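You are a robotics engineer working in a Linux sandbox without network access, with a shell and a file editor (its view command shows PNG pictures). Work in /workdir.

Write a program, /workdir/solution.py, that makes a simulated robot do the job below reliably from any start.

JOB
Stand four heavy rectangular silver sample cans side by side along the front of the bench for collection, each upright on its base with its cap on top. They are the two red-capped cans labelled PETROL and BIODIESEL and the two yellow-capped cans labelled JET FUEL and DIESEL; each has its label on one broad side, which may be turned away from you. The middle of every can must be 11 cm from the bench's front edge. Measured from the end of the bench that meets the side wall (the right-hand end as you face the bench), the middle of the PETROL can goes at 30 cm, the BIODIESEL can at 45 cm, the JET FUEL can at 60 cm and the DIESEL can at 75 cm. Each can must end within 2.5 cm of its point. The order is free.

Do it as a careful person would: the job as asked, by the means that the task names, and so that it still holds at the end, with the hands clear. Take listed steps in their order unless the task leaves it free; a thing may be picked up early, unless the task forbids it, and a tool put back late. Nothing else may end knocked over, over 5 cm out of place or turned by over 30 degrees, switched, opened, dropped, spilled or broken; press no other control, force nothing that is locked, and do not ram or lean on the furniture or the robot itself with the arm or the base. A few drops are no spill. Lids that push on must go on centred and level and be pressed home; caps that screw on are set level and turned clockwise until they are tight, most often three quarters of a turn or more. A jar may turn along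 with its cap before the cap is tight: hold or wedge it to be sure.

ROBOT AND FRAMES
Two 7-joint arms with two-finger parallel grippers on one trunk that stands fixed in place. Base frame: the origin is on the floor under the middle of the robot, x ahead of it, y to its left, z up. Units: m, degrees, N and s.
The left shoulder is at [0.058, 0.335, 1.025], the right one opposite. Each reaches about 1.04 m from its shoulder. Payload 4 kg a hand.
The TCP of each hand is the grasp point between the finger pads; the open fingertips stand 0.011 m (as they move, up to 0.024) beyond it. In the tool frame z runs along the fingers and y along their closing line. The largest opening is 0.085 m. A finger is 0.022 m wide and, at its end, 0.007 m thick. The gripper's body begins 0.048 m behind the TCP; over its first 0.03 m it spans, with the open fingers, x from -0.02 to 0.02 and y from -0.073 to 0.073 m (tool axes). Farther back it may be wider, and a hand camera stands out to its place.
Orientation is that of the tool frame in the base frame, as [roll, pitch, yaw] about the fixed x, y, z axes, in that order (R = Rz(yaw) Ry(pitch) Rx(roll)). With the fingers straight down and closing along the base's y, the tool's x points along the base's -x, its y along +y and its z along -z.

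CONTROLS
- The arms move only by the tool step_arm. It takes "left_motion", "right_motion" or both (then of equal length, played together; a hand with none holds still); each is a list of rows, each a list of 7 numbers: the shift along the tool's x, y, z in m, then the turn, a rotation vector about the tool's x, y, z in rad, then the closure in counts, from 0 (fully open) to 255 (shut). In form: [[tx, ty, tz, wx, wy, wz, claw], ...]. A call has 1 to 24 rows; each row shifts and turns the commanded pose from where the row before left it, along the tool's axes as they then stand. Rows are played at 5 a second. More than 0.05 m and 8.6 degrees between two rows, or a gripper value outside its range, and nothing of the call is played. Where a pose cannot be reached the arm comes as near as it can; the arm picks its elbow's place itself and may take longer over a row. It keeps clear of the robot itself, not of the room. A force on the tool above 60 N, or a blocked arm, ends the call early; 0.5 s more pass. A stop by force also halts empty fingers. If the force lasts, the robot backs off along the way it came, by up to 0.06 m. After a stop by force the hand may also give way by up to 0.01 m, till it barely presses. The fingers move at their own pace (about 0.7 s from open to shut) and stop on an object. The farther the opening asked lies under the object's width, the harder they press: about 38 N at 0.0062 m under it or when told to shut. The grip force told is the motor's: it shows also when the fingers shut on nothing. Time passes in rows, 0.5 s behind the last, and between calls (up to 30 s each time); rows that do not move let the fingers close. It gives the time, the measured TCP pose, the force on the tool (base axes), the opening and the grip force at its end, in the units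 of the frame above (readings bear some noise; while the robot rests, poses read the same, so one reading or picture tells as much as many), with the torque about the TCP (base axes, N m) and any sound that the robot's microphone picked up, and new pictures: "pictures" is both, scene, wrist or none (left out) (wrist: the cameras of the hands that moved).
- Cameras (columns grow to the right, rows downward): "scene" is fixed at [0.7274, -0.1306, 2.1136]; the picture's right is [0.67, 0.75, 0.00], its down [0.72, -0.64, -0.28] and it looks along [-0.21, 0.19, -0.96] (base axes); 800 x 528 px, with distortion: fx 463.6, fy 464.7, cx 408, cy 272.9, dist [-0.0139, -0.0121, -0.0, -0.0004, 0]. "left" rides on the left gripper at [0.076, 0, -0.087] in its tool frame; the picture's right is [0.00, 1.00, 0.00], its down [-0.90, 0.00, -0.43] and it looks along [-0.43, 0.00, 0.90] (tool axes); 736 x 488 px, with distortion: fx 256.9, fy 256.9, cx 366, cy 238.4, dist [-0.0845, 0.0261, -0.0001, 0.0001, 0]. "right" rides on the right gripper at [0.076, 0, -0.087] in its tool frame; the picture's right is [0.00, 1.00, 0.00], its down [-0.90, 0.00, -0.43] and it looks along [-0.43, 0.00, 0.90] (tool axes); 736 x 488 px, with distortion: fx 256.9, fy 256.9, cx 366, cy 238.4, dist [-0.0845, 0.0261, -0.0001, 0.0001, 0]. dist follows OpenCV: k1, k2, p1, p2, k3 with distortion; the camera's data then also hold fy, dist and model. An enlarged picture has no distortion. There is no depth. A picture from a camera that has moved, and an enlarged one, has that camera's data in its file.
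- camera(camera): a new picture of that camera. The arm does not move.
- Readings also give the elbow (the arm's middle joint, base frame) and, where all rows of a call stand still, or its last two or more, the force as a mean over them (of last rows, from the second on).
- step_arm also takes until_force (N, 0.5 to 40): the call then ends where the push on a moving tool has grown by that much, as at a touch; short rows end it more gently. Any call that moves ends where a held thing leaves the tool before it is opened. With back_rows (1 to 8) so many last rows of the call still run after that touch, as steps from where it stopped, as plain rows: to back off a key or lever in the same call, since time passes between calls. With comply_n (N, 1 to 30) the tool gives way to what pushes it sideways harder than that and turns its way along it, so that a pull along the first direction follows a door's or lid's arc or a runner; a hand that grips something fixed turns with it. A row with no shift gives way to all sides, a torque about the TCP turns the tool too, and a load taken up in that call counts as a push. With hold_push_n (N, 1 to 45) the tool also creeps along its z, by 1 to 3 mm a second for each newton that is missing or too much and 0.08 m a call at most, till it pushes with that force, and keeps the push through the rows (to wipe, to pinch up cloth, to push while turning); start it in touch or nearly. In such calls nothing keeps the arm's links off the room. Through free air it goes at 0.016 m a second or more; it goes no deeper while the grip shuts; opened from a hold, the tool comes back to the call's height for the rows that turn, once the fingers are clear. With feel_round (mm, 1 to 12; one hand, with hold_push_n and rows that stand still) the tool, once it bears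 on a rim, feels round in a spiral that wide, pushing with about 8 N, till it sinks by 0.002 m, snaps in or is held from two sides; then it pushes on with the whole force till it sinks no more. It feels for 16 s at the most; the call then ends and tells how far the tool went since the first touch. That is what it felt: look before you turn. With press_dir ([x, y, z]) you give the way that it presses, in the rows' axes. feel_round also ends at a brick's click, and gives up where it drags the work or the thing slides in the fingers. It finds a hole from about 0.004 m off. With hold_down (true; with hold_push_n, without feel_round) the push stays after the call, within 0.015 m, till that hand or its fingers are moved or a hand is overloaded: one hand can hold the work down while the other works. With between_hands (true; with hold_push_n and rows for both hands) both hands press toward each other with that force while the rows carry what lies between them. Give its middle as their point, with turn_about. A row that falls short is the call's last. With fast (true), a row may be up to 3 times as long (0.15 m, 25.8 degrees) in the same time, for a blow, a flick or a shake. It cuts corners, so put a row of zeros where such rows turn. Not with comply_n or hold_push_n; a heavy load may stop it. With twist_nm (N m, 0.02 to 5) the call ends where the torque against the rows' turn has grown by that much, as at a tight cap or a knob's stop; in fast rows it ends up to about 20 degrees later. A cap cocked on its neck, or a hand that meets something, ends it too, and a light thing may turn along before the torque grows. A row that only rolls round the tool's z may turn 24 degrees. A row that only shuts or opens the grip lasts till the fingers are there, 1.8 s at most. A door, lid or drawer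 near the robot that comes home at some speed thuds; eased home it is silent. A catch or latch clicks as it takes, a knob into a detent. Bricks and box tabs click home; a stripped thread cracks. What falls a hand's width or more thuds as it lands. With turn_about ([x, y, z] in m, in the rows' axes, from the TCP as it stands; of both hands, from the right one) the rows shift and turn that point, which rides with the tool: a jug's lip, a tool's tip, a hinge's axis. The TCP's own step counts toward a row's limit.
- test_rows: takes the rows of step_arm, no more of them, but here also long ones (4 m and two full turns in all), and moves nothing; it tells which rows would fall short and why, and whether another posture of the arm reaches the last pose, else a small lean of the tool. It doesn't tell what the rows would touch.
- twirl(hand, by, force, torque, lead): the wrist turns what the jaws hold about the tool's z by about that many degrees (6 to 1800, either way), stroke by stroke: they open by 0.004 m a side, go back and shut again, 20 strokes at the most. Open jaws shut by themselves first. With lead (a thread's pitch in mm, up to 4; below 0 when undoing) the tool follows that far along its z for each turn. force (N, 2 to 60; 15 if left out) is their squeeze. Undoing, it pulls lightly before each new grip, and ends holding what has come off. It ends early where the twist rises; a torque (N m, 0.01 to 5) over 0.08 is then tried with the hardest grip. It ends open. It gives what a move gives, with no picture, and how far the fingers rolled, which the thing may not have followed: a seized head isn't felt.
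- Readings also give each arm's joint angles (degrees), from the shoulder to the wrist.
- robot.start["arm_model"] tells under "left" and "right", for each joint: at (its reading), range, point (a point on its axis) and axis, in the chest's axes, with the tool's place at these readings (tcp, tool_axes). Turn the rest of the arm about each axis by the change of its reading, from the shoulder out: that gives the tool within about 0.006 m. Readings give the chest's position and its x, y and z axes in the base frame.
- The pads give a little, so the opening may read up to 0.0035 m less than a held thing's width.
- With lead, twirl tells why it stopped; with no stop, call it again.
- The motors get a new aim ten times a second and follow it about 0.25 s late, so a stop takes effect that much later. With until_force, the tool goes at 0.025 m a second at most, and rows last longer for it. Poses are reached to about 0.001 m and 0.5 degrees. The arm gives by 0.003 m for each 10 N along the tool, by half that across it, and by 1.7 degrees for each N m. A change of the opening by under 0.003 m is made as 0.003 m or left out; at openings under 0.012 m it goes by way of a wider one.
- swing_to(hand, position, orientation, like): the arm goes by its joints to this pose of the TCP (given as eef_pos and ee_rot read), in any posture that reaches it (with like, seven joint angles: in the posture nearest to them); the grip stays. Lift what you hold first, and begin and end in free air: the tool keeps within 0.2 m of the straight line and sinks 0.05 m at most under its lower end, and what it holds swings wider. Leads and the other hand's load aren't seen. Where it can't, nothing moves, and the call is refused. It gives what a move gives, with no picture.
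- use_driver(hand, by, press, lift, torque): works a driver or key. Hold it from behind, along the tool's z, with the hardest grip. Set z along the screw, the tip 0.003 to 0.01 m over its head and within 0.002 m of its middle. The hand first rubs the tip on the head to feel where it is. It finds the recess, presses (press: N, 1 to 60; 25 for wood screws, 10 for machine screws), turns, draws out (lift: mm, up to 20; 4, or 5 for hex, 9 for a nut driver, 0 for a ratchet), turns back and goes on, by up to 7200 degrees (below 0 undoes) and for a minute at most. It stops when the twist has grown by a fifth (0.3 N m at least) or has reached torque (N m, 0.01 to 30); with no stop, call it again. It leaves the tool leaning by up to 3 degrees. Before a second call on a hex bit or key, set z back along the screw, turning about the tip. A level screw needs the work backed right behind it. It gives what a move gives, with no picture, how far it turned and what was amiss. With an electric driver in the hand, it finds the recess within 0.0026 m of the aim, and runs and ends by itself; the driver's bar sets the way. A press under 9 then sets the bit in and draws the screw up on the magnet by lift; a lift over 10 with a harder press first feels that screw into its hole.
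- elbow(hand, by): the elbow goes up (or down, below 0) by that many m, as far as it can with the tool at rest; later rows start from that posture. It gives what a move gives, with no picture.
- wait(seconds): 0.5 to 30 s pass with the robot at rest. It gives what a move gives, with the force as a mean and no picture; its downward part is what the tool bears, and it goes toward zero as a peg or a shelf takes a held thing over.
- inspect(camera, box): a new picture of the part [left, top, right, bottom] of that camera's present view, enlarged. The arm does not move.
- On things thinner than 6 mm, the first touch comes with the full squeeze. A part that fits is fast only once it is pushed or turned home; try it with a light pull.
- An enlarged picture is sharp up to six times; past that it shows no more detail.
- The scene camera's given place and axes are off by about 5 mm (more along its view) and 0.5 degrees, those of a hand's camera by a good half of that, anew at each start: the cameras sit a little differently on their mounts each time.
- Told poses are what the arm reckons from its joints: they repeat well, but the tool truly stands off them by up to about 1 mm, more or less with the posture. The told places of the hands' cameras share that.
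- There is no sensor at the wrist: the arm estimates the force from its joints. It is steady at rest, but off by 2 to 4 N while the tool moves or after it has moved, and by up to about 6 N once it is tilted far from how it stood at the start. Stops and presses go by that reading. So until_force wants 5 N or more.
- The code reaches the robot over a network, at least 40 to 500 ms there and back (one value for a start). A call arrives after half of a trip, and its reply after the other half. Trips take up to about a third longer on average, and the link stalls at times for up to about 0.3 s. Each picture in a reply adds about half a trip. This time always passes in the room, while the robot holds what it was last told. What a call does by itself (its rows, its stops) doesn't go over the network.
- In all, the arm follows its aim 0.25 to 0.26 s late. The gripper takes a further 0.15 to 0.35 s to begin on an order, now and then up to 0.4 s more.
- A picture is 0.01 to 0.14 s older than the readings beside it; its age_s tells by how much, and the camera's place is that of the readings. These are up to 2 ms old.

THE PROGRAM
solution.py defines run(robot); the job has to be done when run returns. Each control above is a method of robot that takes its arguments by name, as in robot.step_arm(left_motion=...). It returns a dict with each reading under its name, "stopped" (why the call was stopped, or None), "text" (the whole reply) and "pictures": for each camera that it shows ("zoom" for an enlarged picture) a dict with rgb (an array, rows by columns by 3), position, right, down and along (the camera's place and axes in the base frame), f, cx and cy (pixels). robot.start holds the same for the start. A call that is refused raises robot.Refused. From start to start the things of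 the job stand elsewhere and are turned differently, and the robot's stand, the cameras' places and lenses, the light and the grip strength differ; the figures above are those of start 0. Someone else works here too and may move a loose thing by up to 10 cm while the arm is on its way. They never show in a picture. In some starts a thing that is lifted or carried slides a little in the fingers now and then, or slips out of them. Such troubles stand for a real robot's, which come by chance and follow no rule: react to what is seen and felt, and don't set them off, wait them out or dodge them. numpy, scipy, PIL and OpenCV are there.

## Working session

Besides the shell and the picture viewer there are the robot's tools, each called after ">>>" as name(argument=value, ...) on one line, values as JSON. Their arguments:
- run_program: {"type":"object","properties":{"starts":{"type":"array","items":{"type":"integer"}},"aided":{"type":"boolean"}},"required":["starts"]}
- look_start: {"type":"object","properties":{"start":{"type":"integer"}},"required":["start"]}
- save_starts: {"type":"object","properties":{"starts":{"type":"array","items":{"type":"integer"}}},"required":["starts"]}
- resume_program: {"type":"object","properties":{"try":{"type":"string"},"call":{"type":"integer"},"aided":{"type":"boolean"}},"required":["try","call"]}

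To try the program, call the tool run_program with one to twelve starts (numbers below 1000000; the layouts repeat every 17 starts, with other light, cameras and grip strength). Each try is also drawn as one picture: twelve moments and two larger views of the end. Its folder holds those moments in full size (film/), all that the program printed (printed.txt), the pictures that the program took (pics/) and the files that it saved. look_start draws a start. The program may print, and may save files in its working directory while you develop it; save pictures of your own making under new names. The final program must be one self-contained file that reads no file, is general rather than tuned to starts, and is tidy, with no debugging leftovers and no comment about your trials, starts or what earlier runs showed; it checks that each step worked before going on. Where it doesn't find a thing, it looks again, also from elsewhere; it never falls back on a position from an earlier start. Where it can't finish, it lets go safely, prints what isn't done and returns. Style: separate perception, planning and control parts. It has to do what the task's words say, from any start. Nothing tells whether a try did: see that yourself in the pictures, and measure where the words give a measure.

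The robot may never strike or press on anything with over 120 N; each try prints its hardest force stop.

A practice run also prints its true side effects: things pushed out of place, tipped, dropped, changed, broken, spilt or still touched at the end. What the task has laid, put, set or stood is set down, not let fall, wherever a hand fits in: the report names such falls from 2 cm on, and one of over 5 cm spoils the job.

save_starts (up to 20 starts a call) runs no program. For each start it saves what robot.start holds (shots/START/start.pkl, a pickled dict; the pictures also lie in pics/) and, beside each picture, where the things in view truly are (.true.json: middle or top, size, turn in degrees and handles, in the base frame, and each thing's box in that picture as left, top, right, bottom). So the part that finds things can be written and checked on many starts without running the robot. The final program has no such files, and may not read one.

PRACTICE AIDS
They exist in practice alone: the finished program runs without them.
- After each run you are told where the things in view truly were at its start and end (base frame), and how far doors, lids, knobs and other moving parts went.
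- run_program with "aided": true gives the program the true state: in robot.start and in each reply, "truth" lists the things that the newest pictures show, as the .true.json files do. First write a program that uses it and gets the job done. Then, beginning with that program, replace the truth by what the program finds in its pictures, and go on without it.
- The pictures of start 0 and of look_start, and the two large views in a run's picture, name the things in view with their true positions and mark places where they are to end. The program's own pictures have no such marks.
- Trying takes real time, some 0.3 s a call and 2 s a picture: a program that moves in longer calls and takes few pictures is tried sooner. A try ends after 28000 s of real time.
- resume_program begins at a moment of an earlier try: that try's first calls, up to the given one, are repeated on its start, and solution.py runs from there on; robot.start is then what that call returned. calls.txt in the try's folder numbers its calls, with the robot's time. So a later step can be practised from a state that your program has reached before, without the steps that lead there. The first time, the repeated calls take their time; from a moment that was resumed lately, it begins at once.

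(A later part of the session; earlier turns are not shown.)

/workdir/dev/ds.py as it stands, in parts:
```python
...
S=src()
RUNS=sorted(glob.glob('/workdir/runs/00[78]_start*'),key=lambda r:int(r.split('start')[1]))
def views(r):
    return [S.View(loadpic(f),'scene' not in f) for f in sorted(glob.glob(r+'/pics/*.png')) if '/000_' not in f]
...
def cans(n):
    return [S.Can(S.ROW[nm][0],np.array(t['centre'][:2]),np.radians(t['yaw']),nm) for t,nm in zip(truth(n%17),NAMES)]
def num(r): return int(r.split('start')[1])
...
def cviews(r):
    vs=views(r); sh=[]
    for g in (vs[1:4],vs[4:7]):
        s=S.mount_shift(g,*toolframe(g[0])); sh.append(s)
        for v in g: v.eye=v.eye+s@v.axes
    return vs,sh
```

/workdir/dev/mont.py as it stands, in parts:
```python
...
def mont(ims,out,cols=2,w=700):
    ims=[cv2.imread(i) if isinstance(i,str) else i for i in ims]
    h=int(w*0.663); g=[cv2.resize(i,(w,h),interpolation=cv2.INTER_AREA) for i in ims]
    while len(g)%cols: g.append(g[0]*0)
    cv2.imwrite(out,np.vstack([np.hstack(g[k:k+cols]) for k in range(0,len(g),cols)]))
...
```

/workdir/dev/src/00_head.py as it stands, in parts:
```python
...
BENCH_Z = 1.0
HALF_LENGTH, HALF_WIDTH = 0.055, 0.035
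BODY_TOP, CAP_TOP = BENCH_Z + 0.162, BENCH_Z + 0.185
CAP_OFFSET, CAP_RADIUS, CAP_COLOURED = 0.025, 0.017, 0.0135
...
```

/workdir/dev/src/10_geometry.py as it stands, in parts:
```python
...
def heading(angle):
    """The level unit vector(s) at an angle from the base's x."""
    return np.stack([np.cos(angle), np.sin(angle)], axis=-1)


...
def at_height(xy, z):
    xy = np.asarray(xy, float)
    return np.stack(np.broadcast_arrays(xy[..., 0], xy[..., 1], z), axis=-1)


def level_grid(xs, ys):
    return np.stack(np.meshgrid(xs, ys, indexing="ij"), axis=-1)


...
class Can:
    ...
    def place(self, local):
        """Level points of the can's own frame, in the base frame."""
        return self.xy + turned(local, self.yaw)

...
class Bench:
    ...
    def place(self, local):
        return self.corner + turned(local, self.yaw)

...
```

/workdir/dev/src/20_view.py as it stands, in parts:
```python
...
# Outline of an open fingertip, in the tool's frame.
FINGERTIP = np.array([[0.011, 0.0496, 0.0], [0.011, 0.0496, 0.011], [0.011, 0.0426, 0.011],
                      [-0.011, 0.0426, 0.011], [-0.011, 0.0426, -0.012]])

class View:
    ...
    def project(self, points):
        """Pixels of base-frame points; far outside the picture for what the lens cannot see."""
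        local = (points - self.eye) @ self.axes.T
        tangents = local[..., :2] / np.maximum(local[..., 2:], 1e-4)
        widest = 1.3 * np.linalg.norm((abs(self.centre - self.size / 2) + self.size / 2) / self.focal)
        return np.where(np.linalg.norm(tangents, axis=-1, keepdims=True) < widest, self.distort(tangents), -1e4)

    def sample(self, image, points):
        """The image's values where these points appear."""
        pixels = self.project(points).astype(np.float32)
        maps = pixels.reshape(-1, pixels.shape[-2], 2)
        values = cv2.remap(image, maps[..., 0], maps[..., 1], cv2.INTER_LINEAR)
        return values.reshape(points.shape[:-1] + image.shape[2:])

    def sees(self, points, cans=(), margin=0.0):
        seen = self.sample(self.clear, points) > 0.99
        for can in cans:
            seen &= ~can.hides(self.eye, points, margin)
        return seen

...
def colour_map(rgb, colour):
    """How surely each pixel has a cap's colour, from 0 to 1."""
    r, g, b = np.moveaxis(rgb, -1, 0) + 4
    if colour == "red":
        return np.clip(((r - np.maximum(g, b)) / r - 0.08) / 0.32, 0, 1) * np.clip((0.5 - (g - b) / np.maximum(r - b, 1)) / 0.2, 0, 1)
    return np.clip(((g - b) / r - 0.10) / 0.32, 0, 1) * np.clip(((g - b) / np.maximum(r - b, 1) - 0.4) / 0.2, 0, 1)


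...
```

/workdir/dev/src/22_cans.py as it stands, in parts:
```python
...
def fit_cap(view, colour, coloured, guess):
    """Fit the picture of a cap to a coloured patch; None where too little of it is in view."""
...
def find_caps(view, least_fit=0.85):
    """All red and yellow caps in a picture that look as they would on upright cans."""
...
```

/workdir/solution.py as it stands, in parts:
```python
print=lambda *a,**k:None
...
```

```bash
cd /workdir/dev; for f in common.py explib.py kin.py ds.py mont.py t7.py; do echo "#### $f"; cat $f; done
```

```text
#### common.py
import numpy as np, cv2, json, pickle
from scipy.spatial.transform import Rotation as Rot
def load(i): return pickle.load(open(f'/workdir/shots/{i}/start.pkl','rb'))
def truth(i): return json.load(open(f'/workdir/shots/{i}/pics/000_scene.true.json'))['things']
def loadpic(path):
    p=json.load(open(path[:-4]+'.json')); p['rgb']=cv2.imread(path)[...,::-1].copy(); return p
def KD(p):
    K=np.array([[p['f'],0,p['cx']],[0,p.get('fy',p['f']),p['cy']],[0,0,1.]]); D=np.array(p.get('dist',np.zeros(5)),float)
    R=np.array([p['right'],p['down'],p['along']],float); return K,D,R,np.array(p['position'],float)
def proj(p,X):
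    K,D,R,c=KD(p); X=np.asarray(X,float); q=(X.reshape(-1,3)-c)@R.T
    return cv2.projectPoints(q,np.zeros(3),np.zeros(3),K,D)[0].reshape(X.shape[:-1]+(2,))
def back(p,uv,z):
    K,D,R,c=KD(p); n=cv2.undistortPoints(np.asarray(uv,float).reshape(-1,1,2),K,D).reshape(-1,2)
    d=np.c_[n,np.ones(len(n))]@R; return c+d*((z-c[2])/d[:,2])[:,None]
def ortho(p,z,x0=0.3,x1=1.3,y0=-0.7,y1=0.8,res=0.002):
    xs=np.arange(x1,x0,-res); ys=np.arange(y1,y0,-res)
    X=np.stack(np.broadcast_arrays(xs[:,None],ys[None,:],z),-1)
    uv=proj(p,X).astype(np.float32)
    return cv2.remap(p['rgb'],uv[...,0],uv[...,1],cv2.INTER_LINEAR)
#### explib.py
import numpy as np, cv2, math
from scipy.spatial.transform import Rotation as Rot
np.set_printoptions(precision=4,suppress=True,linewidth=160)
def KD(p):
    K=np.array([[p['f'],0,p['cx']],[0,p.get('fy',p['f']),p['cy']],[0,0,1.]]); D=np.array(p.get('dist',np.zeros(5)),float)
    R=np.array([p['right'],p['down'],p['along']],float); return K,D,R,np.array(p['position'],float)
def proj(p,X):
    K,D,R,c=KD(p); X=np.asarray(X,float); q=(X.reshape(-1,3)-c)@R.T
    return cv2.projectPoints(q,np.zeros(3),np.zeros(3),K,D)[0].reshape(X.shape[:-1]+(2,))
def tool(az,tilt,flip=False):
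    # fingers point toward azimuth az, tilt degrees from straight down; camera on top unless flip
    a,t=np.radians([az,tilt]); z=np.array([np.cos(a)*np.sin(t),np.sin(a)*np.sin(t),-np.cos(t)])
    x=np.array([np.cos(a)*np.cos(t),np.sin(a)*np.cos(t),np.sin(t)])
    if flip: x=-x
    return np.c_[x,np.cross(z,x),z]
class Arm:
    def __init__(s,robot,side):
        s.r=robot; s.side=side; s.last=robot.start; s.claw=0
    def pose(s):
        return np.array(s.last[s.side+'_eef_pos']),Rot.from_euler('xyz',s.last[s.side+'_ee_rot'],degrees=True).as_matrix()
    def rows(s,p,R,step=0.045,turn=8.0,claw=None):
        p0,R0=s.pose(); R=R0 if R is None else R
        w=Rot.from_matrix(R0.T@R).as_rotvec(); d=np.asarray(p)-p0
        n=max(1,math.ceil(np.linalg.norm(d)/step),math.ceil(np.degrees(np.linalg.norm(w))/turn))
        out=[]
        for k in range(n):
            Rk=R0@Rot.from_rotvec(w*k/n).as_matrix()
            out.append([*map(float,Rk.T@d/n),*map(float,w/n),s.claw if claw is None else claw])
        return out
    calls=0
    def step(s,rows,tag='',**kw):
        Arm.calls+=1
        if Arm.calls>150: raise RuntimeError('call budget')
        s.last=s.r.step_arm(**{s.side+'_motion':rows},**kw); s.show(tag); return s.last
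    def show(s,tag=''):
        l=s.last; g=lambda k:l[s.side+'_'+k]
        print(tag,'t',l['clock'],g('eef_pos'),g('ee_rot'),'F',g('contact_force'),'T',g('ft_torque'),'w',g('grip_width'),g('grip_force'),'q',g('joint angles'),'el',g('elbow'),l['stopped'])
    def go(s,p,R=None,tag='',step=0.045,turn=8.0,**kw):
        rows=s.rows(p,R,step,turn)
        for _ in range(3):
            if len(rows)>24:
                s.step(rows[:24],tag); rows=s.rows(p,R,step,turn)
        s.step(rows,tag,**kw)
        if np.linalg.norm(s.pose()[0]-p)>0.04: raise RuntimeError('missed '+s.last['text'][-400:])
        return s.last
    def grip(s,c,**kw):
        s.claw=c; return s.step([[0,0,0,0,0,0,c]],'grip',**kw)
    def wait(s,t=0.6):
        s.last=s.r.wait(seconds=t); s.show('wait')
def zoom(robot,cam,pic,X,half):
    u,v=proj(pic,np.array(X)); H,W=pic['rgb'].shape[:2]; hw=half*W/H
    b=[int(max(0,u-hw)),int(max(0,v-half)),int(min(W,u+hw)),int(min(H,v+half))]
    return robot.inspect(camera=cam,box=b)
#### kin.py
from common import *
class Kin:
    def __init__(s,start,side):
        m=start['arm_model'][side]; C=np.array(start['chest axes']).T; c=np.array(start['chest position'])
        s.at=np.radians(m['at']); s.lim=np.radians(m['range']); s.pt=np.array(m['point'])@C.T+c
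        s.ax=np.array(m['axis'])@C.T; s.ax/=np.linalg.norm(s.ax,axis=1)[:,None]
        s.tcp=C@m['tcp']+c; s.R=C@np.array(m['tool_axes']).T
    def fk(s,q):
        R=np.eye(3); t=np.zeros(3); P=[];A=[]
        Rs=Rot.from_rotvec(s.ax*(q-s.at)[:,None]).as_matrix()
        for i in range(7):
            P.append(R@s.pt[i]+t); A.append(R@s.ax[i]); t=t+R@(s.pt[i]-Rs[i]@s.pt[i]); R=R@Rs[i]
        return R@s.tcp+t,R@s.R,np.array(P),np.array(A)
    def ik(s,q,p,R,n=30):
        for _ in range(n):
            p0,R0,P,A=s.fk(q); e=np.r_[p-p0,0.3*Rot.from_matrix(R@R0.T).as_rotvec()]
            if np.linalg.norm(e)<1e-4: break
            J=np.vstack([np.cross(A,p0-P).T,0.3*A.T]); d=J.T@np.linalg.solve(J@J.T+1e-4*np.eye(6),e)
            q=np.clip(q+d*min(1,0.3/abs(d).max()),s.lim[:,0],s.lim[:,1])
        return q,np.linalg.norm(e)
if __name__=='__main__':
    import explib
    k=Kin(load(0),'right'); print(k.fk(np.radians([10.9,24.5,2.2,66.1,2.0,54.3,175.0])))
    q=k.at.copy()
    for p,R in [([0.45,-0.15,1.27],explib.tool(-80,0,True)),([0.5,-0.18,1.3],explib.tool(18,15)),([0.66,-0.235,1.30],explib.tool(5,35)),([0.6,-0.15,1.33],explib.tool(18,45)),([0.76,-0.09,1.29],explib.tool(15,55)),([0.81,-0.08,1.187],explib.tool(15,55))]:
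        q,e=k.ik(q,np.array(p),R,100); print(np.degrees(q).round(1),e)
#### ds.py
import glob,re,sys,time,os,numpy as np,cv2
sys.path.insert(0,'/workdir/dev')
from common import loadpic,truth,load
np.set_printoptions(precision=3,suppress=True,linewidth=200)
import types
def src():
    m=types.ModuleType('sol'); sys.modules['sol']=m
    exec(compile(''.join(open(f).read() for f in sorted(glob.glob('/workdir/dev/src/*.py'))),'sol','exec'),m.__dict__); return m
S=src()
RUNS=sorted(glob.glob('/workdir/runs/00[78]_start*'),key=lambda r:int(r.split('start')[1]))
def views(r):
    return [S.View(loadpic(f),'scene' not in f) for f in sorted(glob.glob(r+'/pics/*.png')) if '/000_' not in f]
NAMES=['DIESEL','PETROL','JET FUEL','BIODIESEL']
def cans(n):
    return [S.Can(S.ROW[nm][0],np.array(t['centre'][:2]),np.radians(t['yaw']),nm) for t,nm in zip(truth(n%17),NAMES)]
def num(r): return int(r.split('start')[1])
def toolframe(v):
    y=v.axes[0]; a=np.radians(25.5); z=np.cos(a)*v.axes[2]-np.sin(a)*v.axes[1]; x=np.cross(y,z); R=np.c_[x,y,z]
    return v.eye-R@[0.076,0,-0.087],R
def cviews(r):
    vs=views(r); sh=[]
    for g in (vs[1:4],vs[4:7]):
        s=S.mount_shift(g,*toolframe(g[0])); sh.append(s)
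        for v in g: v.eye=v.eye+s@v.axes
    return vs,sh
#### mont.py
import sys,cv2,numpy as np
def mont(ims,out,cols=2,w=700):
    ims=[cv2.imread(i) if isinstance(i,str) else i for i in ims]
    h=int(w*0.663); g=[cv2.resize(i,(w,h),interpolation=cv2.INTER_AREA) for i in ims]
    while len(g)%cols: g.append(g[0]*0)
    cv2.imwrite(out,np.vstack([np.hstack(g[k:k+cols]) for k in range(0,len(g),cols)]))
if __name__=='__main__':
    mont(sys.argv[3:],'/workdir/dev/o.png',int(sys.argv[1]),int(sys.argv[2]))
#### t7.py
from ds import *
E=[];SH=[];t0=time.time()
for r in RUNS:
    vs,sh=cviews(r); SH+=sh; cs=cans(num(r))
    for k,v in enumerate(vs[1:]):
        for c in cs:
          if v.sees(S.at_height(c.cap+0.03*S.heading(np.arange(6.)),S.CAP_TOP)).all():
            s=S.fit_cap(v,c.colour,S.colour_map(v.rgb,c.colour)*v.clear,c.cap)
            if s: E.append([k,*(s.xy-c.cap)*1000,s.doubt*1000,np.linalg.norm((c.cap-v.eye[:2])/(v.eye[2]-S.CAP_TOP))])
    b=S.find_bench(vs); print(num(r),num(r)%17,b and (b.corner,np.degrees(b.yaw).round(2)))
E=np.array(E);SH=np.array(SH)*1000; print(SH.mean(0),SH.std(0),abs(SH).max(0),time.time()-t0)
for k in range(6): e=E[E[:,0]==k]; print(k,len(e),'mean',e[:,1:].mean(0),'std',e[:,1:3].std(0),'max',abs(e[:,1:3]).max(0))
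```

View /workdir/start0/pics/000_scene.png

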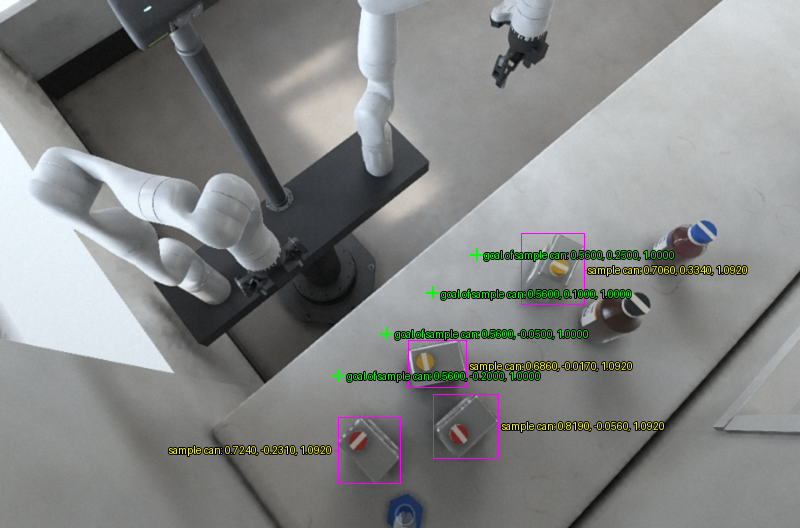

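```bash
cd /workdir; ls runs/007_start0/pics runs/007_start0; cat solution.py | tail -30; python3 dev/mont.py 3 660 $(ls runs/007_start0/pics/*.png | grep -v /000_ | tail -6)
```

```text
runs/007_start0:
calls.txt
film
film.png
pics
printed.txt
solution.py

runs/007_start0/pics:
000_left.json
000_left.png
000_right.json
000_right.png
000_scene.json
000_scene.png
005_scene.json
005_scene.png
007_right.json
007_right.png
008_right.json
008_right.png
010_right.json
010_right.png
014_left.json
014_left.png
015_left.json
015_left.png
016_left.json
016_left.png
            if len(rows)>24:
                s.step(rows[:24],tag); rows=s.rows(p,R,step,turn)
        s.step(rows,tag,**kw)
        if np.linalg.norm(s.pose()[0]-p)>0.04: raise RuntimeError('missed '+s.last['text'][-400:])
        return s.last
    def grip(s,c,**kw):
        s.claw=c; return s.step([[0,0,0,0,0,0,c]],'grip',**kw)
    def wait(s,t=0.6):
        s.last=s.r.wait(seconds=t); s.show('wait')
def zoom(robot,cam,pic,X,half):
    u,v=proj(pic,np.array(X)); H,W=pic['rgb'].shape[:2]; hw=half*W/H
    b=[int(max(0,u-hw)),int(max(0,v-half)),int(min(W,u+hw)),int(min(H,v+half))]
    return robot.inspect(camera=cam,box=b)
def run(robot):
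    import pickle
    for side,s in (('right',-1),('left',1)):
        A=Arm(robot,side)
        R=tool(0,30); e=Rot.from_matrix(R).as_euler('xyz',degrees=True)
        A.last=robot.swing_to(hand=side,position=[0.39,0.31*s,1.30],orientation=[float(x) for x in e],like=[0,-10,0,65,0,95,0]); A.show('ready')
    A.last=robot.camera(camera='scene')
    for side,s in (('right',-1),('left',1)):
        A=Arm(robot,side); A.last=robot.wait(seconds=0.5)
        def look(p,az,t):
            A.step(A.rows(p,tool(az,t))+[[0]*7],pictures='wrist')
            if np.linalg.norm(A.pose()[0]-p)>0.02: raise RuntimeError('missed')
        look([0.52,0.27*s,1.34],0,28)
        look([0.50,0.05*s,1.37],-10*s,55)
        if side=='left': look([0.50,0.50,1.37],0,55)
        else: look([0.50,-0.3,1.37],0,55)
        A.go([0.39,0.31*s,1.30],tool(0,30))
```

View /workdir/dev/o.png

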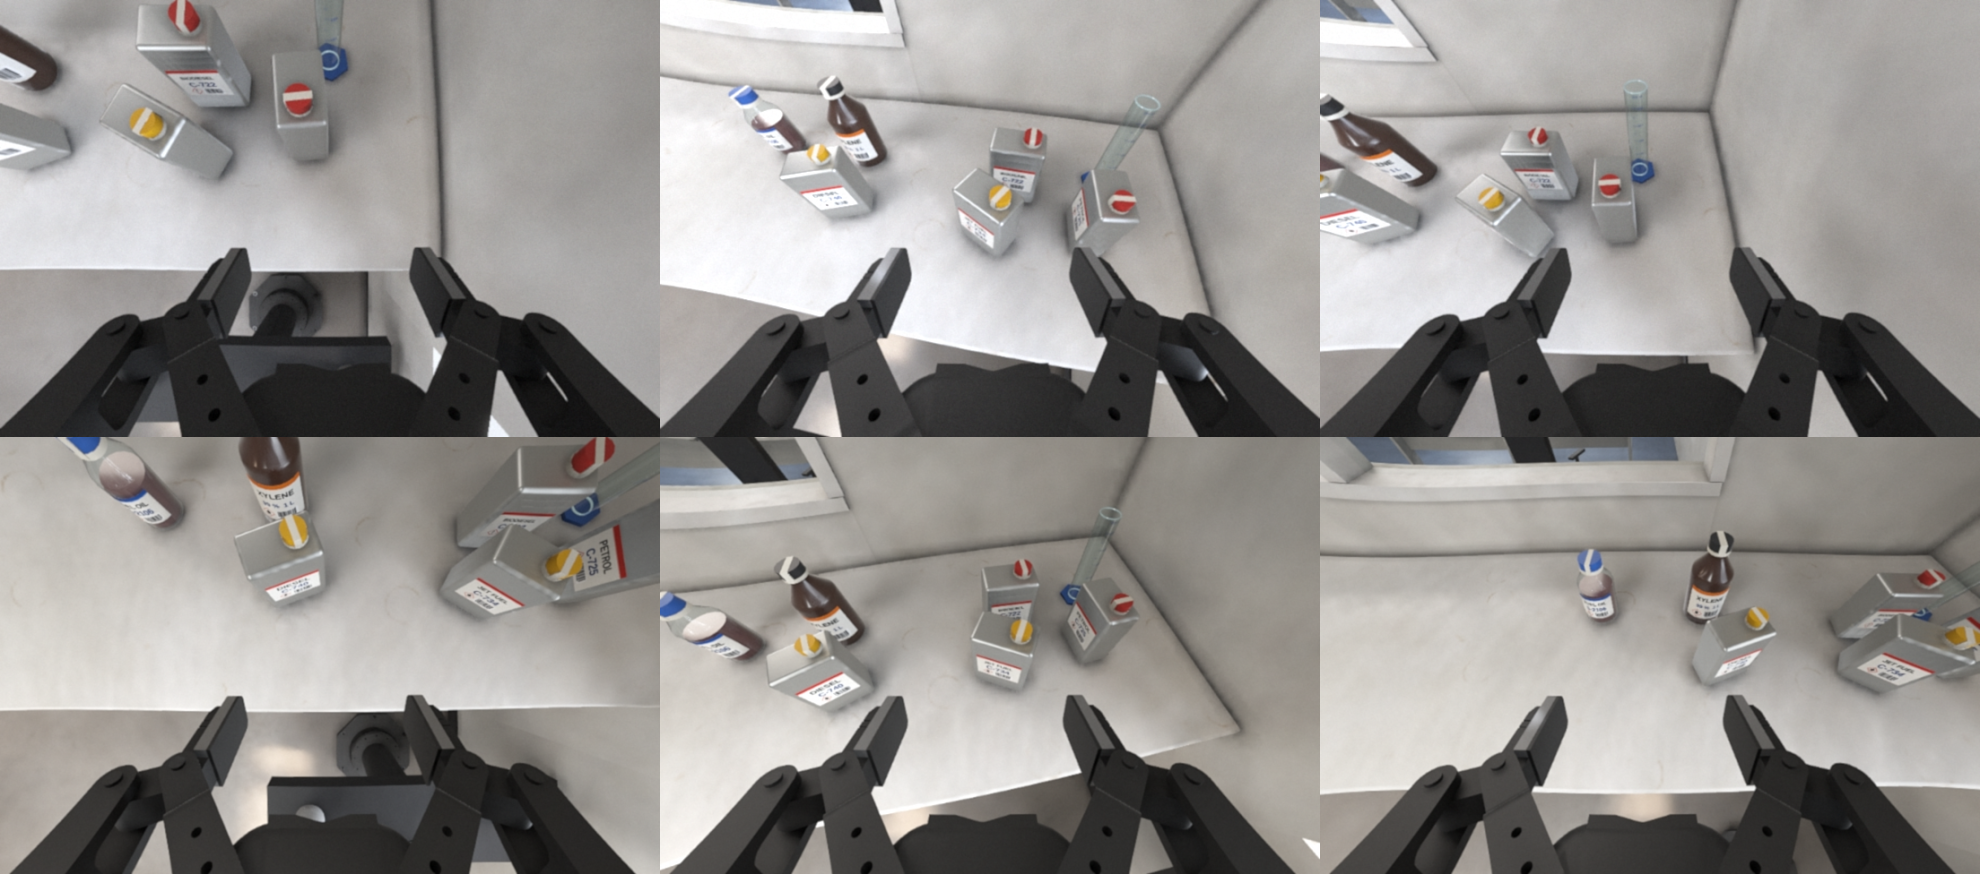

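```bash
cd /workdir/dev; cat > t8.py <<'EOF'
from ds import *
base=S.FINGERTIP.copy()
data=[(r,views(r)) for r in RUNS]
def test(name,cal):
    E=[];SH=[]
    for r,_ in data:
        vs,sh=cviews(r) if cal else (views(r),[np.zeros(3)]*2); SH+=sh; cs=cans(num(r))
        for k,v in enumerate(vs[1:]):
            for c in cs:
              if v.sees(S.at_height(c.cap+0.03*S.heading(np.arange(6.)),S.CAP_TOP)).all():
                ob=np.linalg.norm((c.cap-v.eye[:2])/(v.eye[2]-S.CAP_TOP))
                if ob>1.8: continue
                s=S.fit_cap(v,c.colour,S.colour_map(v.rgb,c.colour)*v.clear,c.cap)
                if s: E.append([k,*(s.xy-c.cap)*1000,s.doubt*1000,ob])
    E=np.array(E);SH=np.array(SH)*1000; print(name,SH.mean(0),SH.std(0),abs(SH).max(0))
    for k in range(6): e=E[E[:,0]==k]; print(k,len(e),'mean',e[:,1:].mean(0),'std',e[:,1:3].std(0),'max',abs(e[:,1:3]).max(0))
    return SH
test('none',False)
S.FINGERTIP=base+[-0.0004,0,-0.0022]; SH=test('shifted',True); print(SH.round(1).T)
EOF
python3 t8.py
```

```text
none [0. 0. 0.] [0. 0. 0.] [0. 0. 0.]
0 50 mean [0.965 1.056 6.397 0.897] std [3.199 3.622] max [ 8.895 16.508]
1 74 mean [1.296 0.297 7.288 1.004] std [3.823 2.233] max [14.45   9.018]
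2 57 mean [1.451 1.497 8.922 1.26 ] std [3.954 3.94 ] max [13.308 16.15 ]
3 50 mean [ 1.574 -0.781  6.598  0.926] std [2.628 3.211] max [5.991 8.527]
4 73 mean [2.138 0.101 7.451 1.047] std [3.357 3.11 ] max [8.999 8.199]
5 27 mean [ 1.71  -1.822  9.456  1.338] std [2.956 3.334] max [7.178 7.963]
shifted [-0.125 -0.006  0.068] [1.532 2.176 3.166] [3.75 4.75 9.5 ]
0 51 mean [1.118 0.871 6.557 0.925] std [1.72  1.309] max [6.169 3.778]
1 74 mean [1.308 0.326 7.286 1.004] std [2.044 1.276] max [7.772 3.707]
2 55 mean [1.332 1.066 8.76  1.24 ] std [2.219 1.517] max [8.293 5.936]
3 50 mean [ 1.355 -0.846  6.599  0.926] std [1.157 1.524] max [4.089 4.951]
4 73 mean [ 2.203 -0.021  7.454  1.046] std [1.793 1.535] max [7.287 4.115]
5 27 mean [ 1.407 -1.518  9.45   1.339] std [1.24  1.846] max [3.605 4.999]
[[-1.   2.   0.  -1.5  1.2 -3.8 -1.5  3.3  0.5  2.   0.  -1.5  0.2  2.5 -0.2 -0.2 -0.5  0.   1.  -1.  -0.5  0.2  0.8 -1.2 -0.2 -2.  -1.2 -1.2 -0.5  1.2 -0.8  0.2 -2.   2.3 -0.8 -1.5 -3.   1.2  0.5
  -3.3  1.2  2.   1.5  0. ]
 [ 1.2 -4.8 -1.2  1.5  0.2  1.2  0.5 -3.  -4.2 -4.   1.5 -2.3  1.   1.8  0.  -0.8  1.   3.3  3.   1.  -0.5  2.3 -0.2 -0.2 -1.8  0.5 -2.   1.2 -4.5 -2.5  0.5  1.2 -4.  -0.2  3.5  2.5 -0.8  2.8  0.2
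   0.   0.5  3.5  1.8 -1. ]
 [ 1.2 -1.2  1.8 -1.  -2.8 -3.5  2.5  4.8  1.5 -2.3 -1.8  1.  -2.5 -0.2 -3.5  4.8  3.3  0.   1.8  2.3 -1.8  2.   3.  -2.  -4.8 -1.   0.   0.   6.2 -2.3  1.2  1.8  1.2  1.5 -1.8 -1.2  2.   1.8  9.5
   0.2 -8.5 -4.5 -4.8 -1. ]]
```

```bash
cd /workdir/dev; python3 - <<'EOF'
import re
p='src/20_view.py'; s=open(p).read()
s=s.replace("""FINGERTIP = np.array([[0.011, 0.0496, 0.0], [0.011, 0.0496, 0.011], [0.011, 0.0426, 0.011],
                      [-0.011, 0.0426, 0.011], [-0.011, 0.0426, -0.012]])""","""FINGERTIP = np.array([[0.0106, 0.0496, -0.002], [0.0106, 0.0496, 0.0088], [0.0106, 0.0426, 0.0088],
                      [-0.0114, 0.0426, 0.0088], [-0.0114, 0.0426, -0.014]])""")
open(p,'w').write(s)
p='src/00_head.py'; s=open(p).read()
s=s.replace("BENCH_Z + 0.162, BENCH_Z + 0.185","BENCH_Z + 0.162, BENCH_Z + 0.186")
open(p,'w').write(s)
EOF
cat > t9.py <<'EOF'
from ds import *
from mont import mont
def marks(v):
    rgb=cv2.GaussianBlur(v.rgb,(0,0),1.0)
    hi,lo=rgb.max(2),rgb.min(2)
    sat=(hi-lo)/(hi+0.12*v.level)
    return sat,hi/v.level
ims=[]
for r in [RUNS[i] for i in map(int,sys.argv[1:])]:
    vs=views(r)
    for k in (0,2,3,5,6):
        v=vs[k]; sat,b=marks(v)
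        im=np.clip(v.rgb[...,::-1],0,255).astype(np.uint8).copy()
        im[(b<0.36)]=(255,0,255); im[sat>0.16]=(0,255,0); im[v.clear<1]//=2
        ims.append(im)
mont(ims,'o.png',5,400)
EOF
python3 t9.py 1 4 7 10 13 19
```

```text
(no output)
```

View /workdir/dev/o.png

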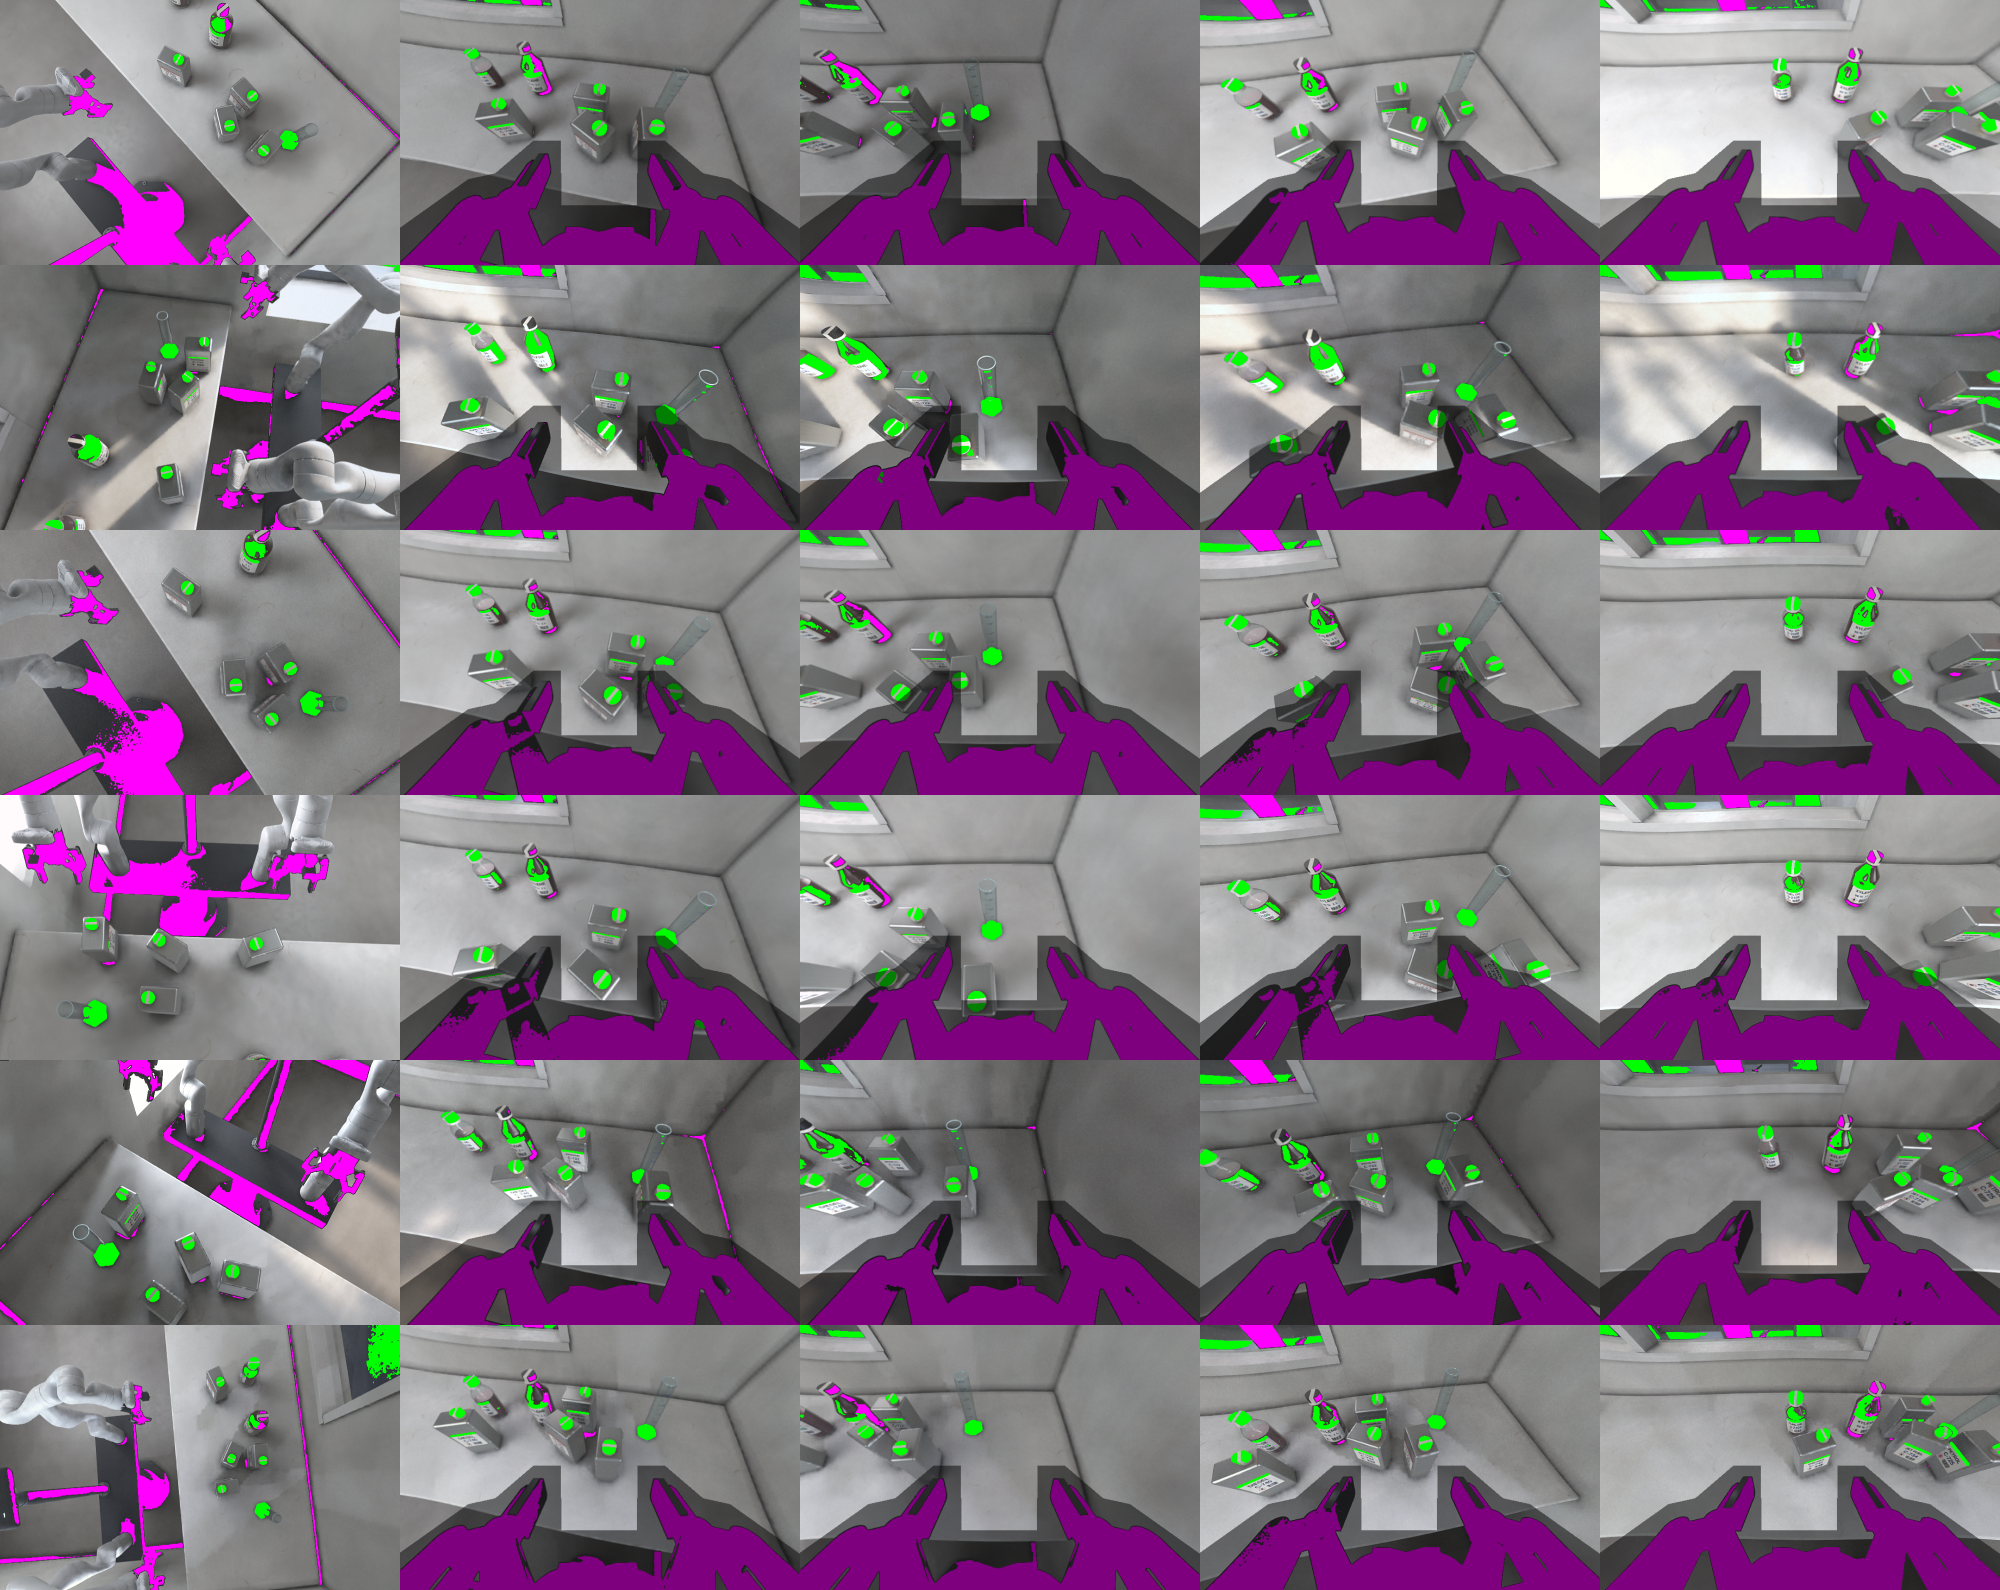

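```bash
cd /workdir/dev; cat > t10.py <<'EOF'
from ds import *
from mont import mont
from scipy import ndimage
def tint(v):
    rgb=cv2.GaussianBlur(v.rgb,(0,0),1.0)
    hi,lo=rgb.max(2),rgb.min(2)
    m=((hi-lo)/(hi+0.12*v.level)>0.16).astype(np.uint8)
    return cv2.morphologyEx(m,cv2.MORPH_CLOSE,np.ones((7,7),np.uint8))
def cover(v,hulls):
    m=np.zeros(v.clear.shape,np.uint8)
    for h in hulls:
        px=v.project(h.reshape(-1,3)); px=px[px[:,0]>-9e3]
        if len(px)>2: cv2.fillConvexPoly(m,cv2.convexHull(px.round().astype(np.int32)),1)
    return m
def canhulls(c,m):
    t=np.linspace(-1,1,5)[:,None]
    ring=np.vstack([np.c_[t,t*0+s] for s in (1,-1)]+[np.c_[t*0+s,t] for s in (1,-1)])*[S.HALF_LENGTH+m,S.HALF_WIDTH+m]
    body=S.at_height(c.place(ring),np.linspace(1.0,S.BODY_TOP+m,5)[:,None])
    cap=S.at_height(c.cap+(S.CAP_RADIUS+m)*S.heading(np.arange(0,6.2,.5)),np.array([[S.BODY_TOP],[S.CAP_TOP+m]]))
    return [body,cap]
xs,ys,zs=np.arange(0.42,1.12,0.007),np.arange(-0.65,0.85,0.007),np.arange(1.008,1.27,0.015)
P=S.at_height(S.level_grid(xs,ys)[None],zs[:,None,None])
ims=[]
for r in RUNS:
    t0=time.time()
    vs,_=cviews(r); cs=cans(num(r))
    caps=S.find_caps(vs[0]); d=[min((c.cap-s.xy for c in cs),key=np.linalg.norm) for s in caps]
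    vs[0].eye[:2]+=np.mean(d,0)
    t0=time.time()
    M=np.zeros(P.shape[:3]);B=M.copy()
    for v in vs:
        use=v.clear*(1-cover(v,[h for c in cs for h in canhulls(c,0.01)]))
        t=tint(v)
        state=(use*(t-(1.0-cv2.dilate(t,np.ones((5,5),np.uint8))))).astype(np.float32)
        s=v.sample(state,P); M+=s>0.5; B+=s<-0.5
    solid=(M>=2+3*B)
    w=(solid*(M-1))
    im=np.zeros((len(xs),len(ys),3),np.uint8)
    im[...,0]=np.clip(w[:2].max(0)*90,0,255); im[...,1]=np.clip(w[2:11].max(0)*90,0,255); im[...,2]=np.clip(w[11:].max(0)*90,0,255)
    for c in cs: im[c.gap(P[0])<0]=128
    im=im[::-1,::-1].copy(); im=cv2.resize(im,None,fx=2.3,fy=2.3,interpolation=cv2.INTER_NEAREST); cv2.putText(im,str(num(r)),(3,15),0,.5,(255,255,255)); im[-1]=255; im[:,-1]=255
    ims.append(im)
print(time.time()-t0)
while len(ims)%4: ims.append(ims[0]*0)
cv2.imwrite('o.png',np.vstack([np.hstack(ims[k:k+4]) for k in range(0,len(ims),4)]))
EOF
python3 t10.py
```

```text
0.5053284168243408
```

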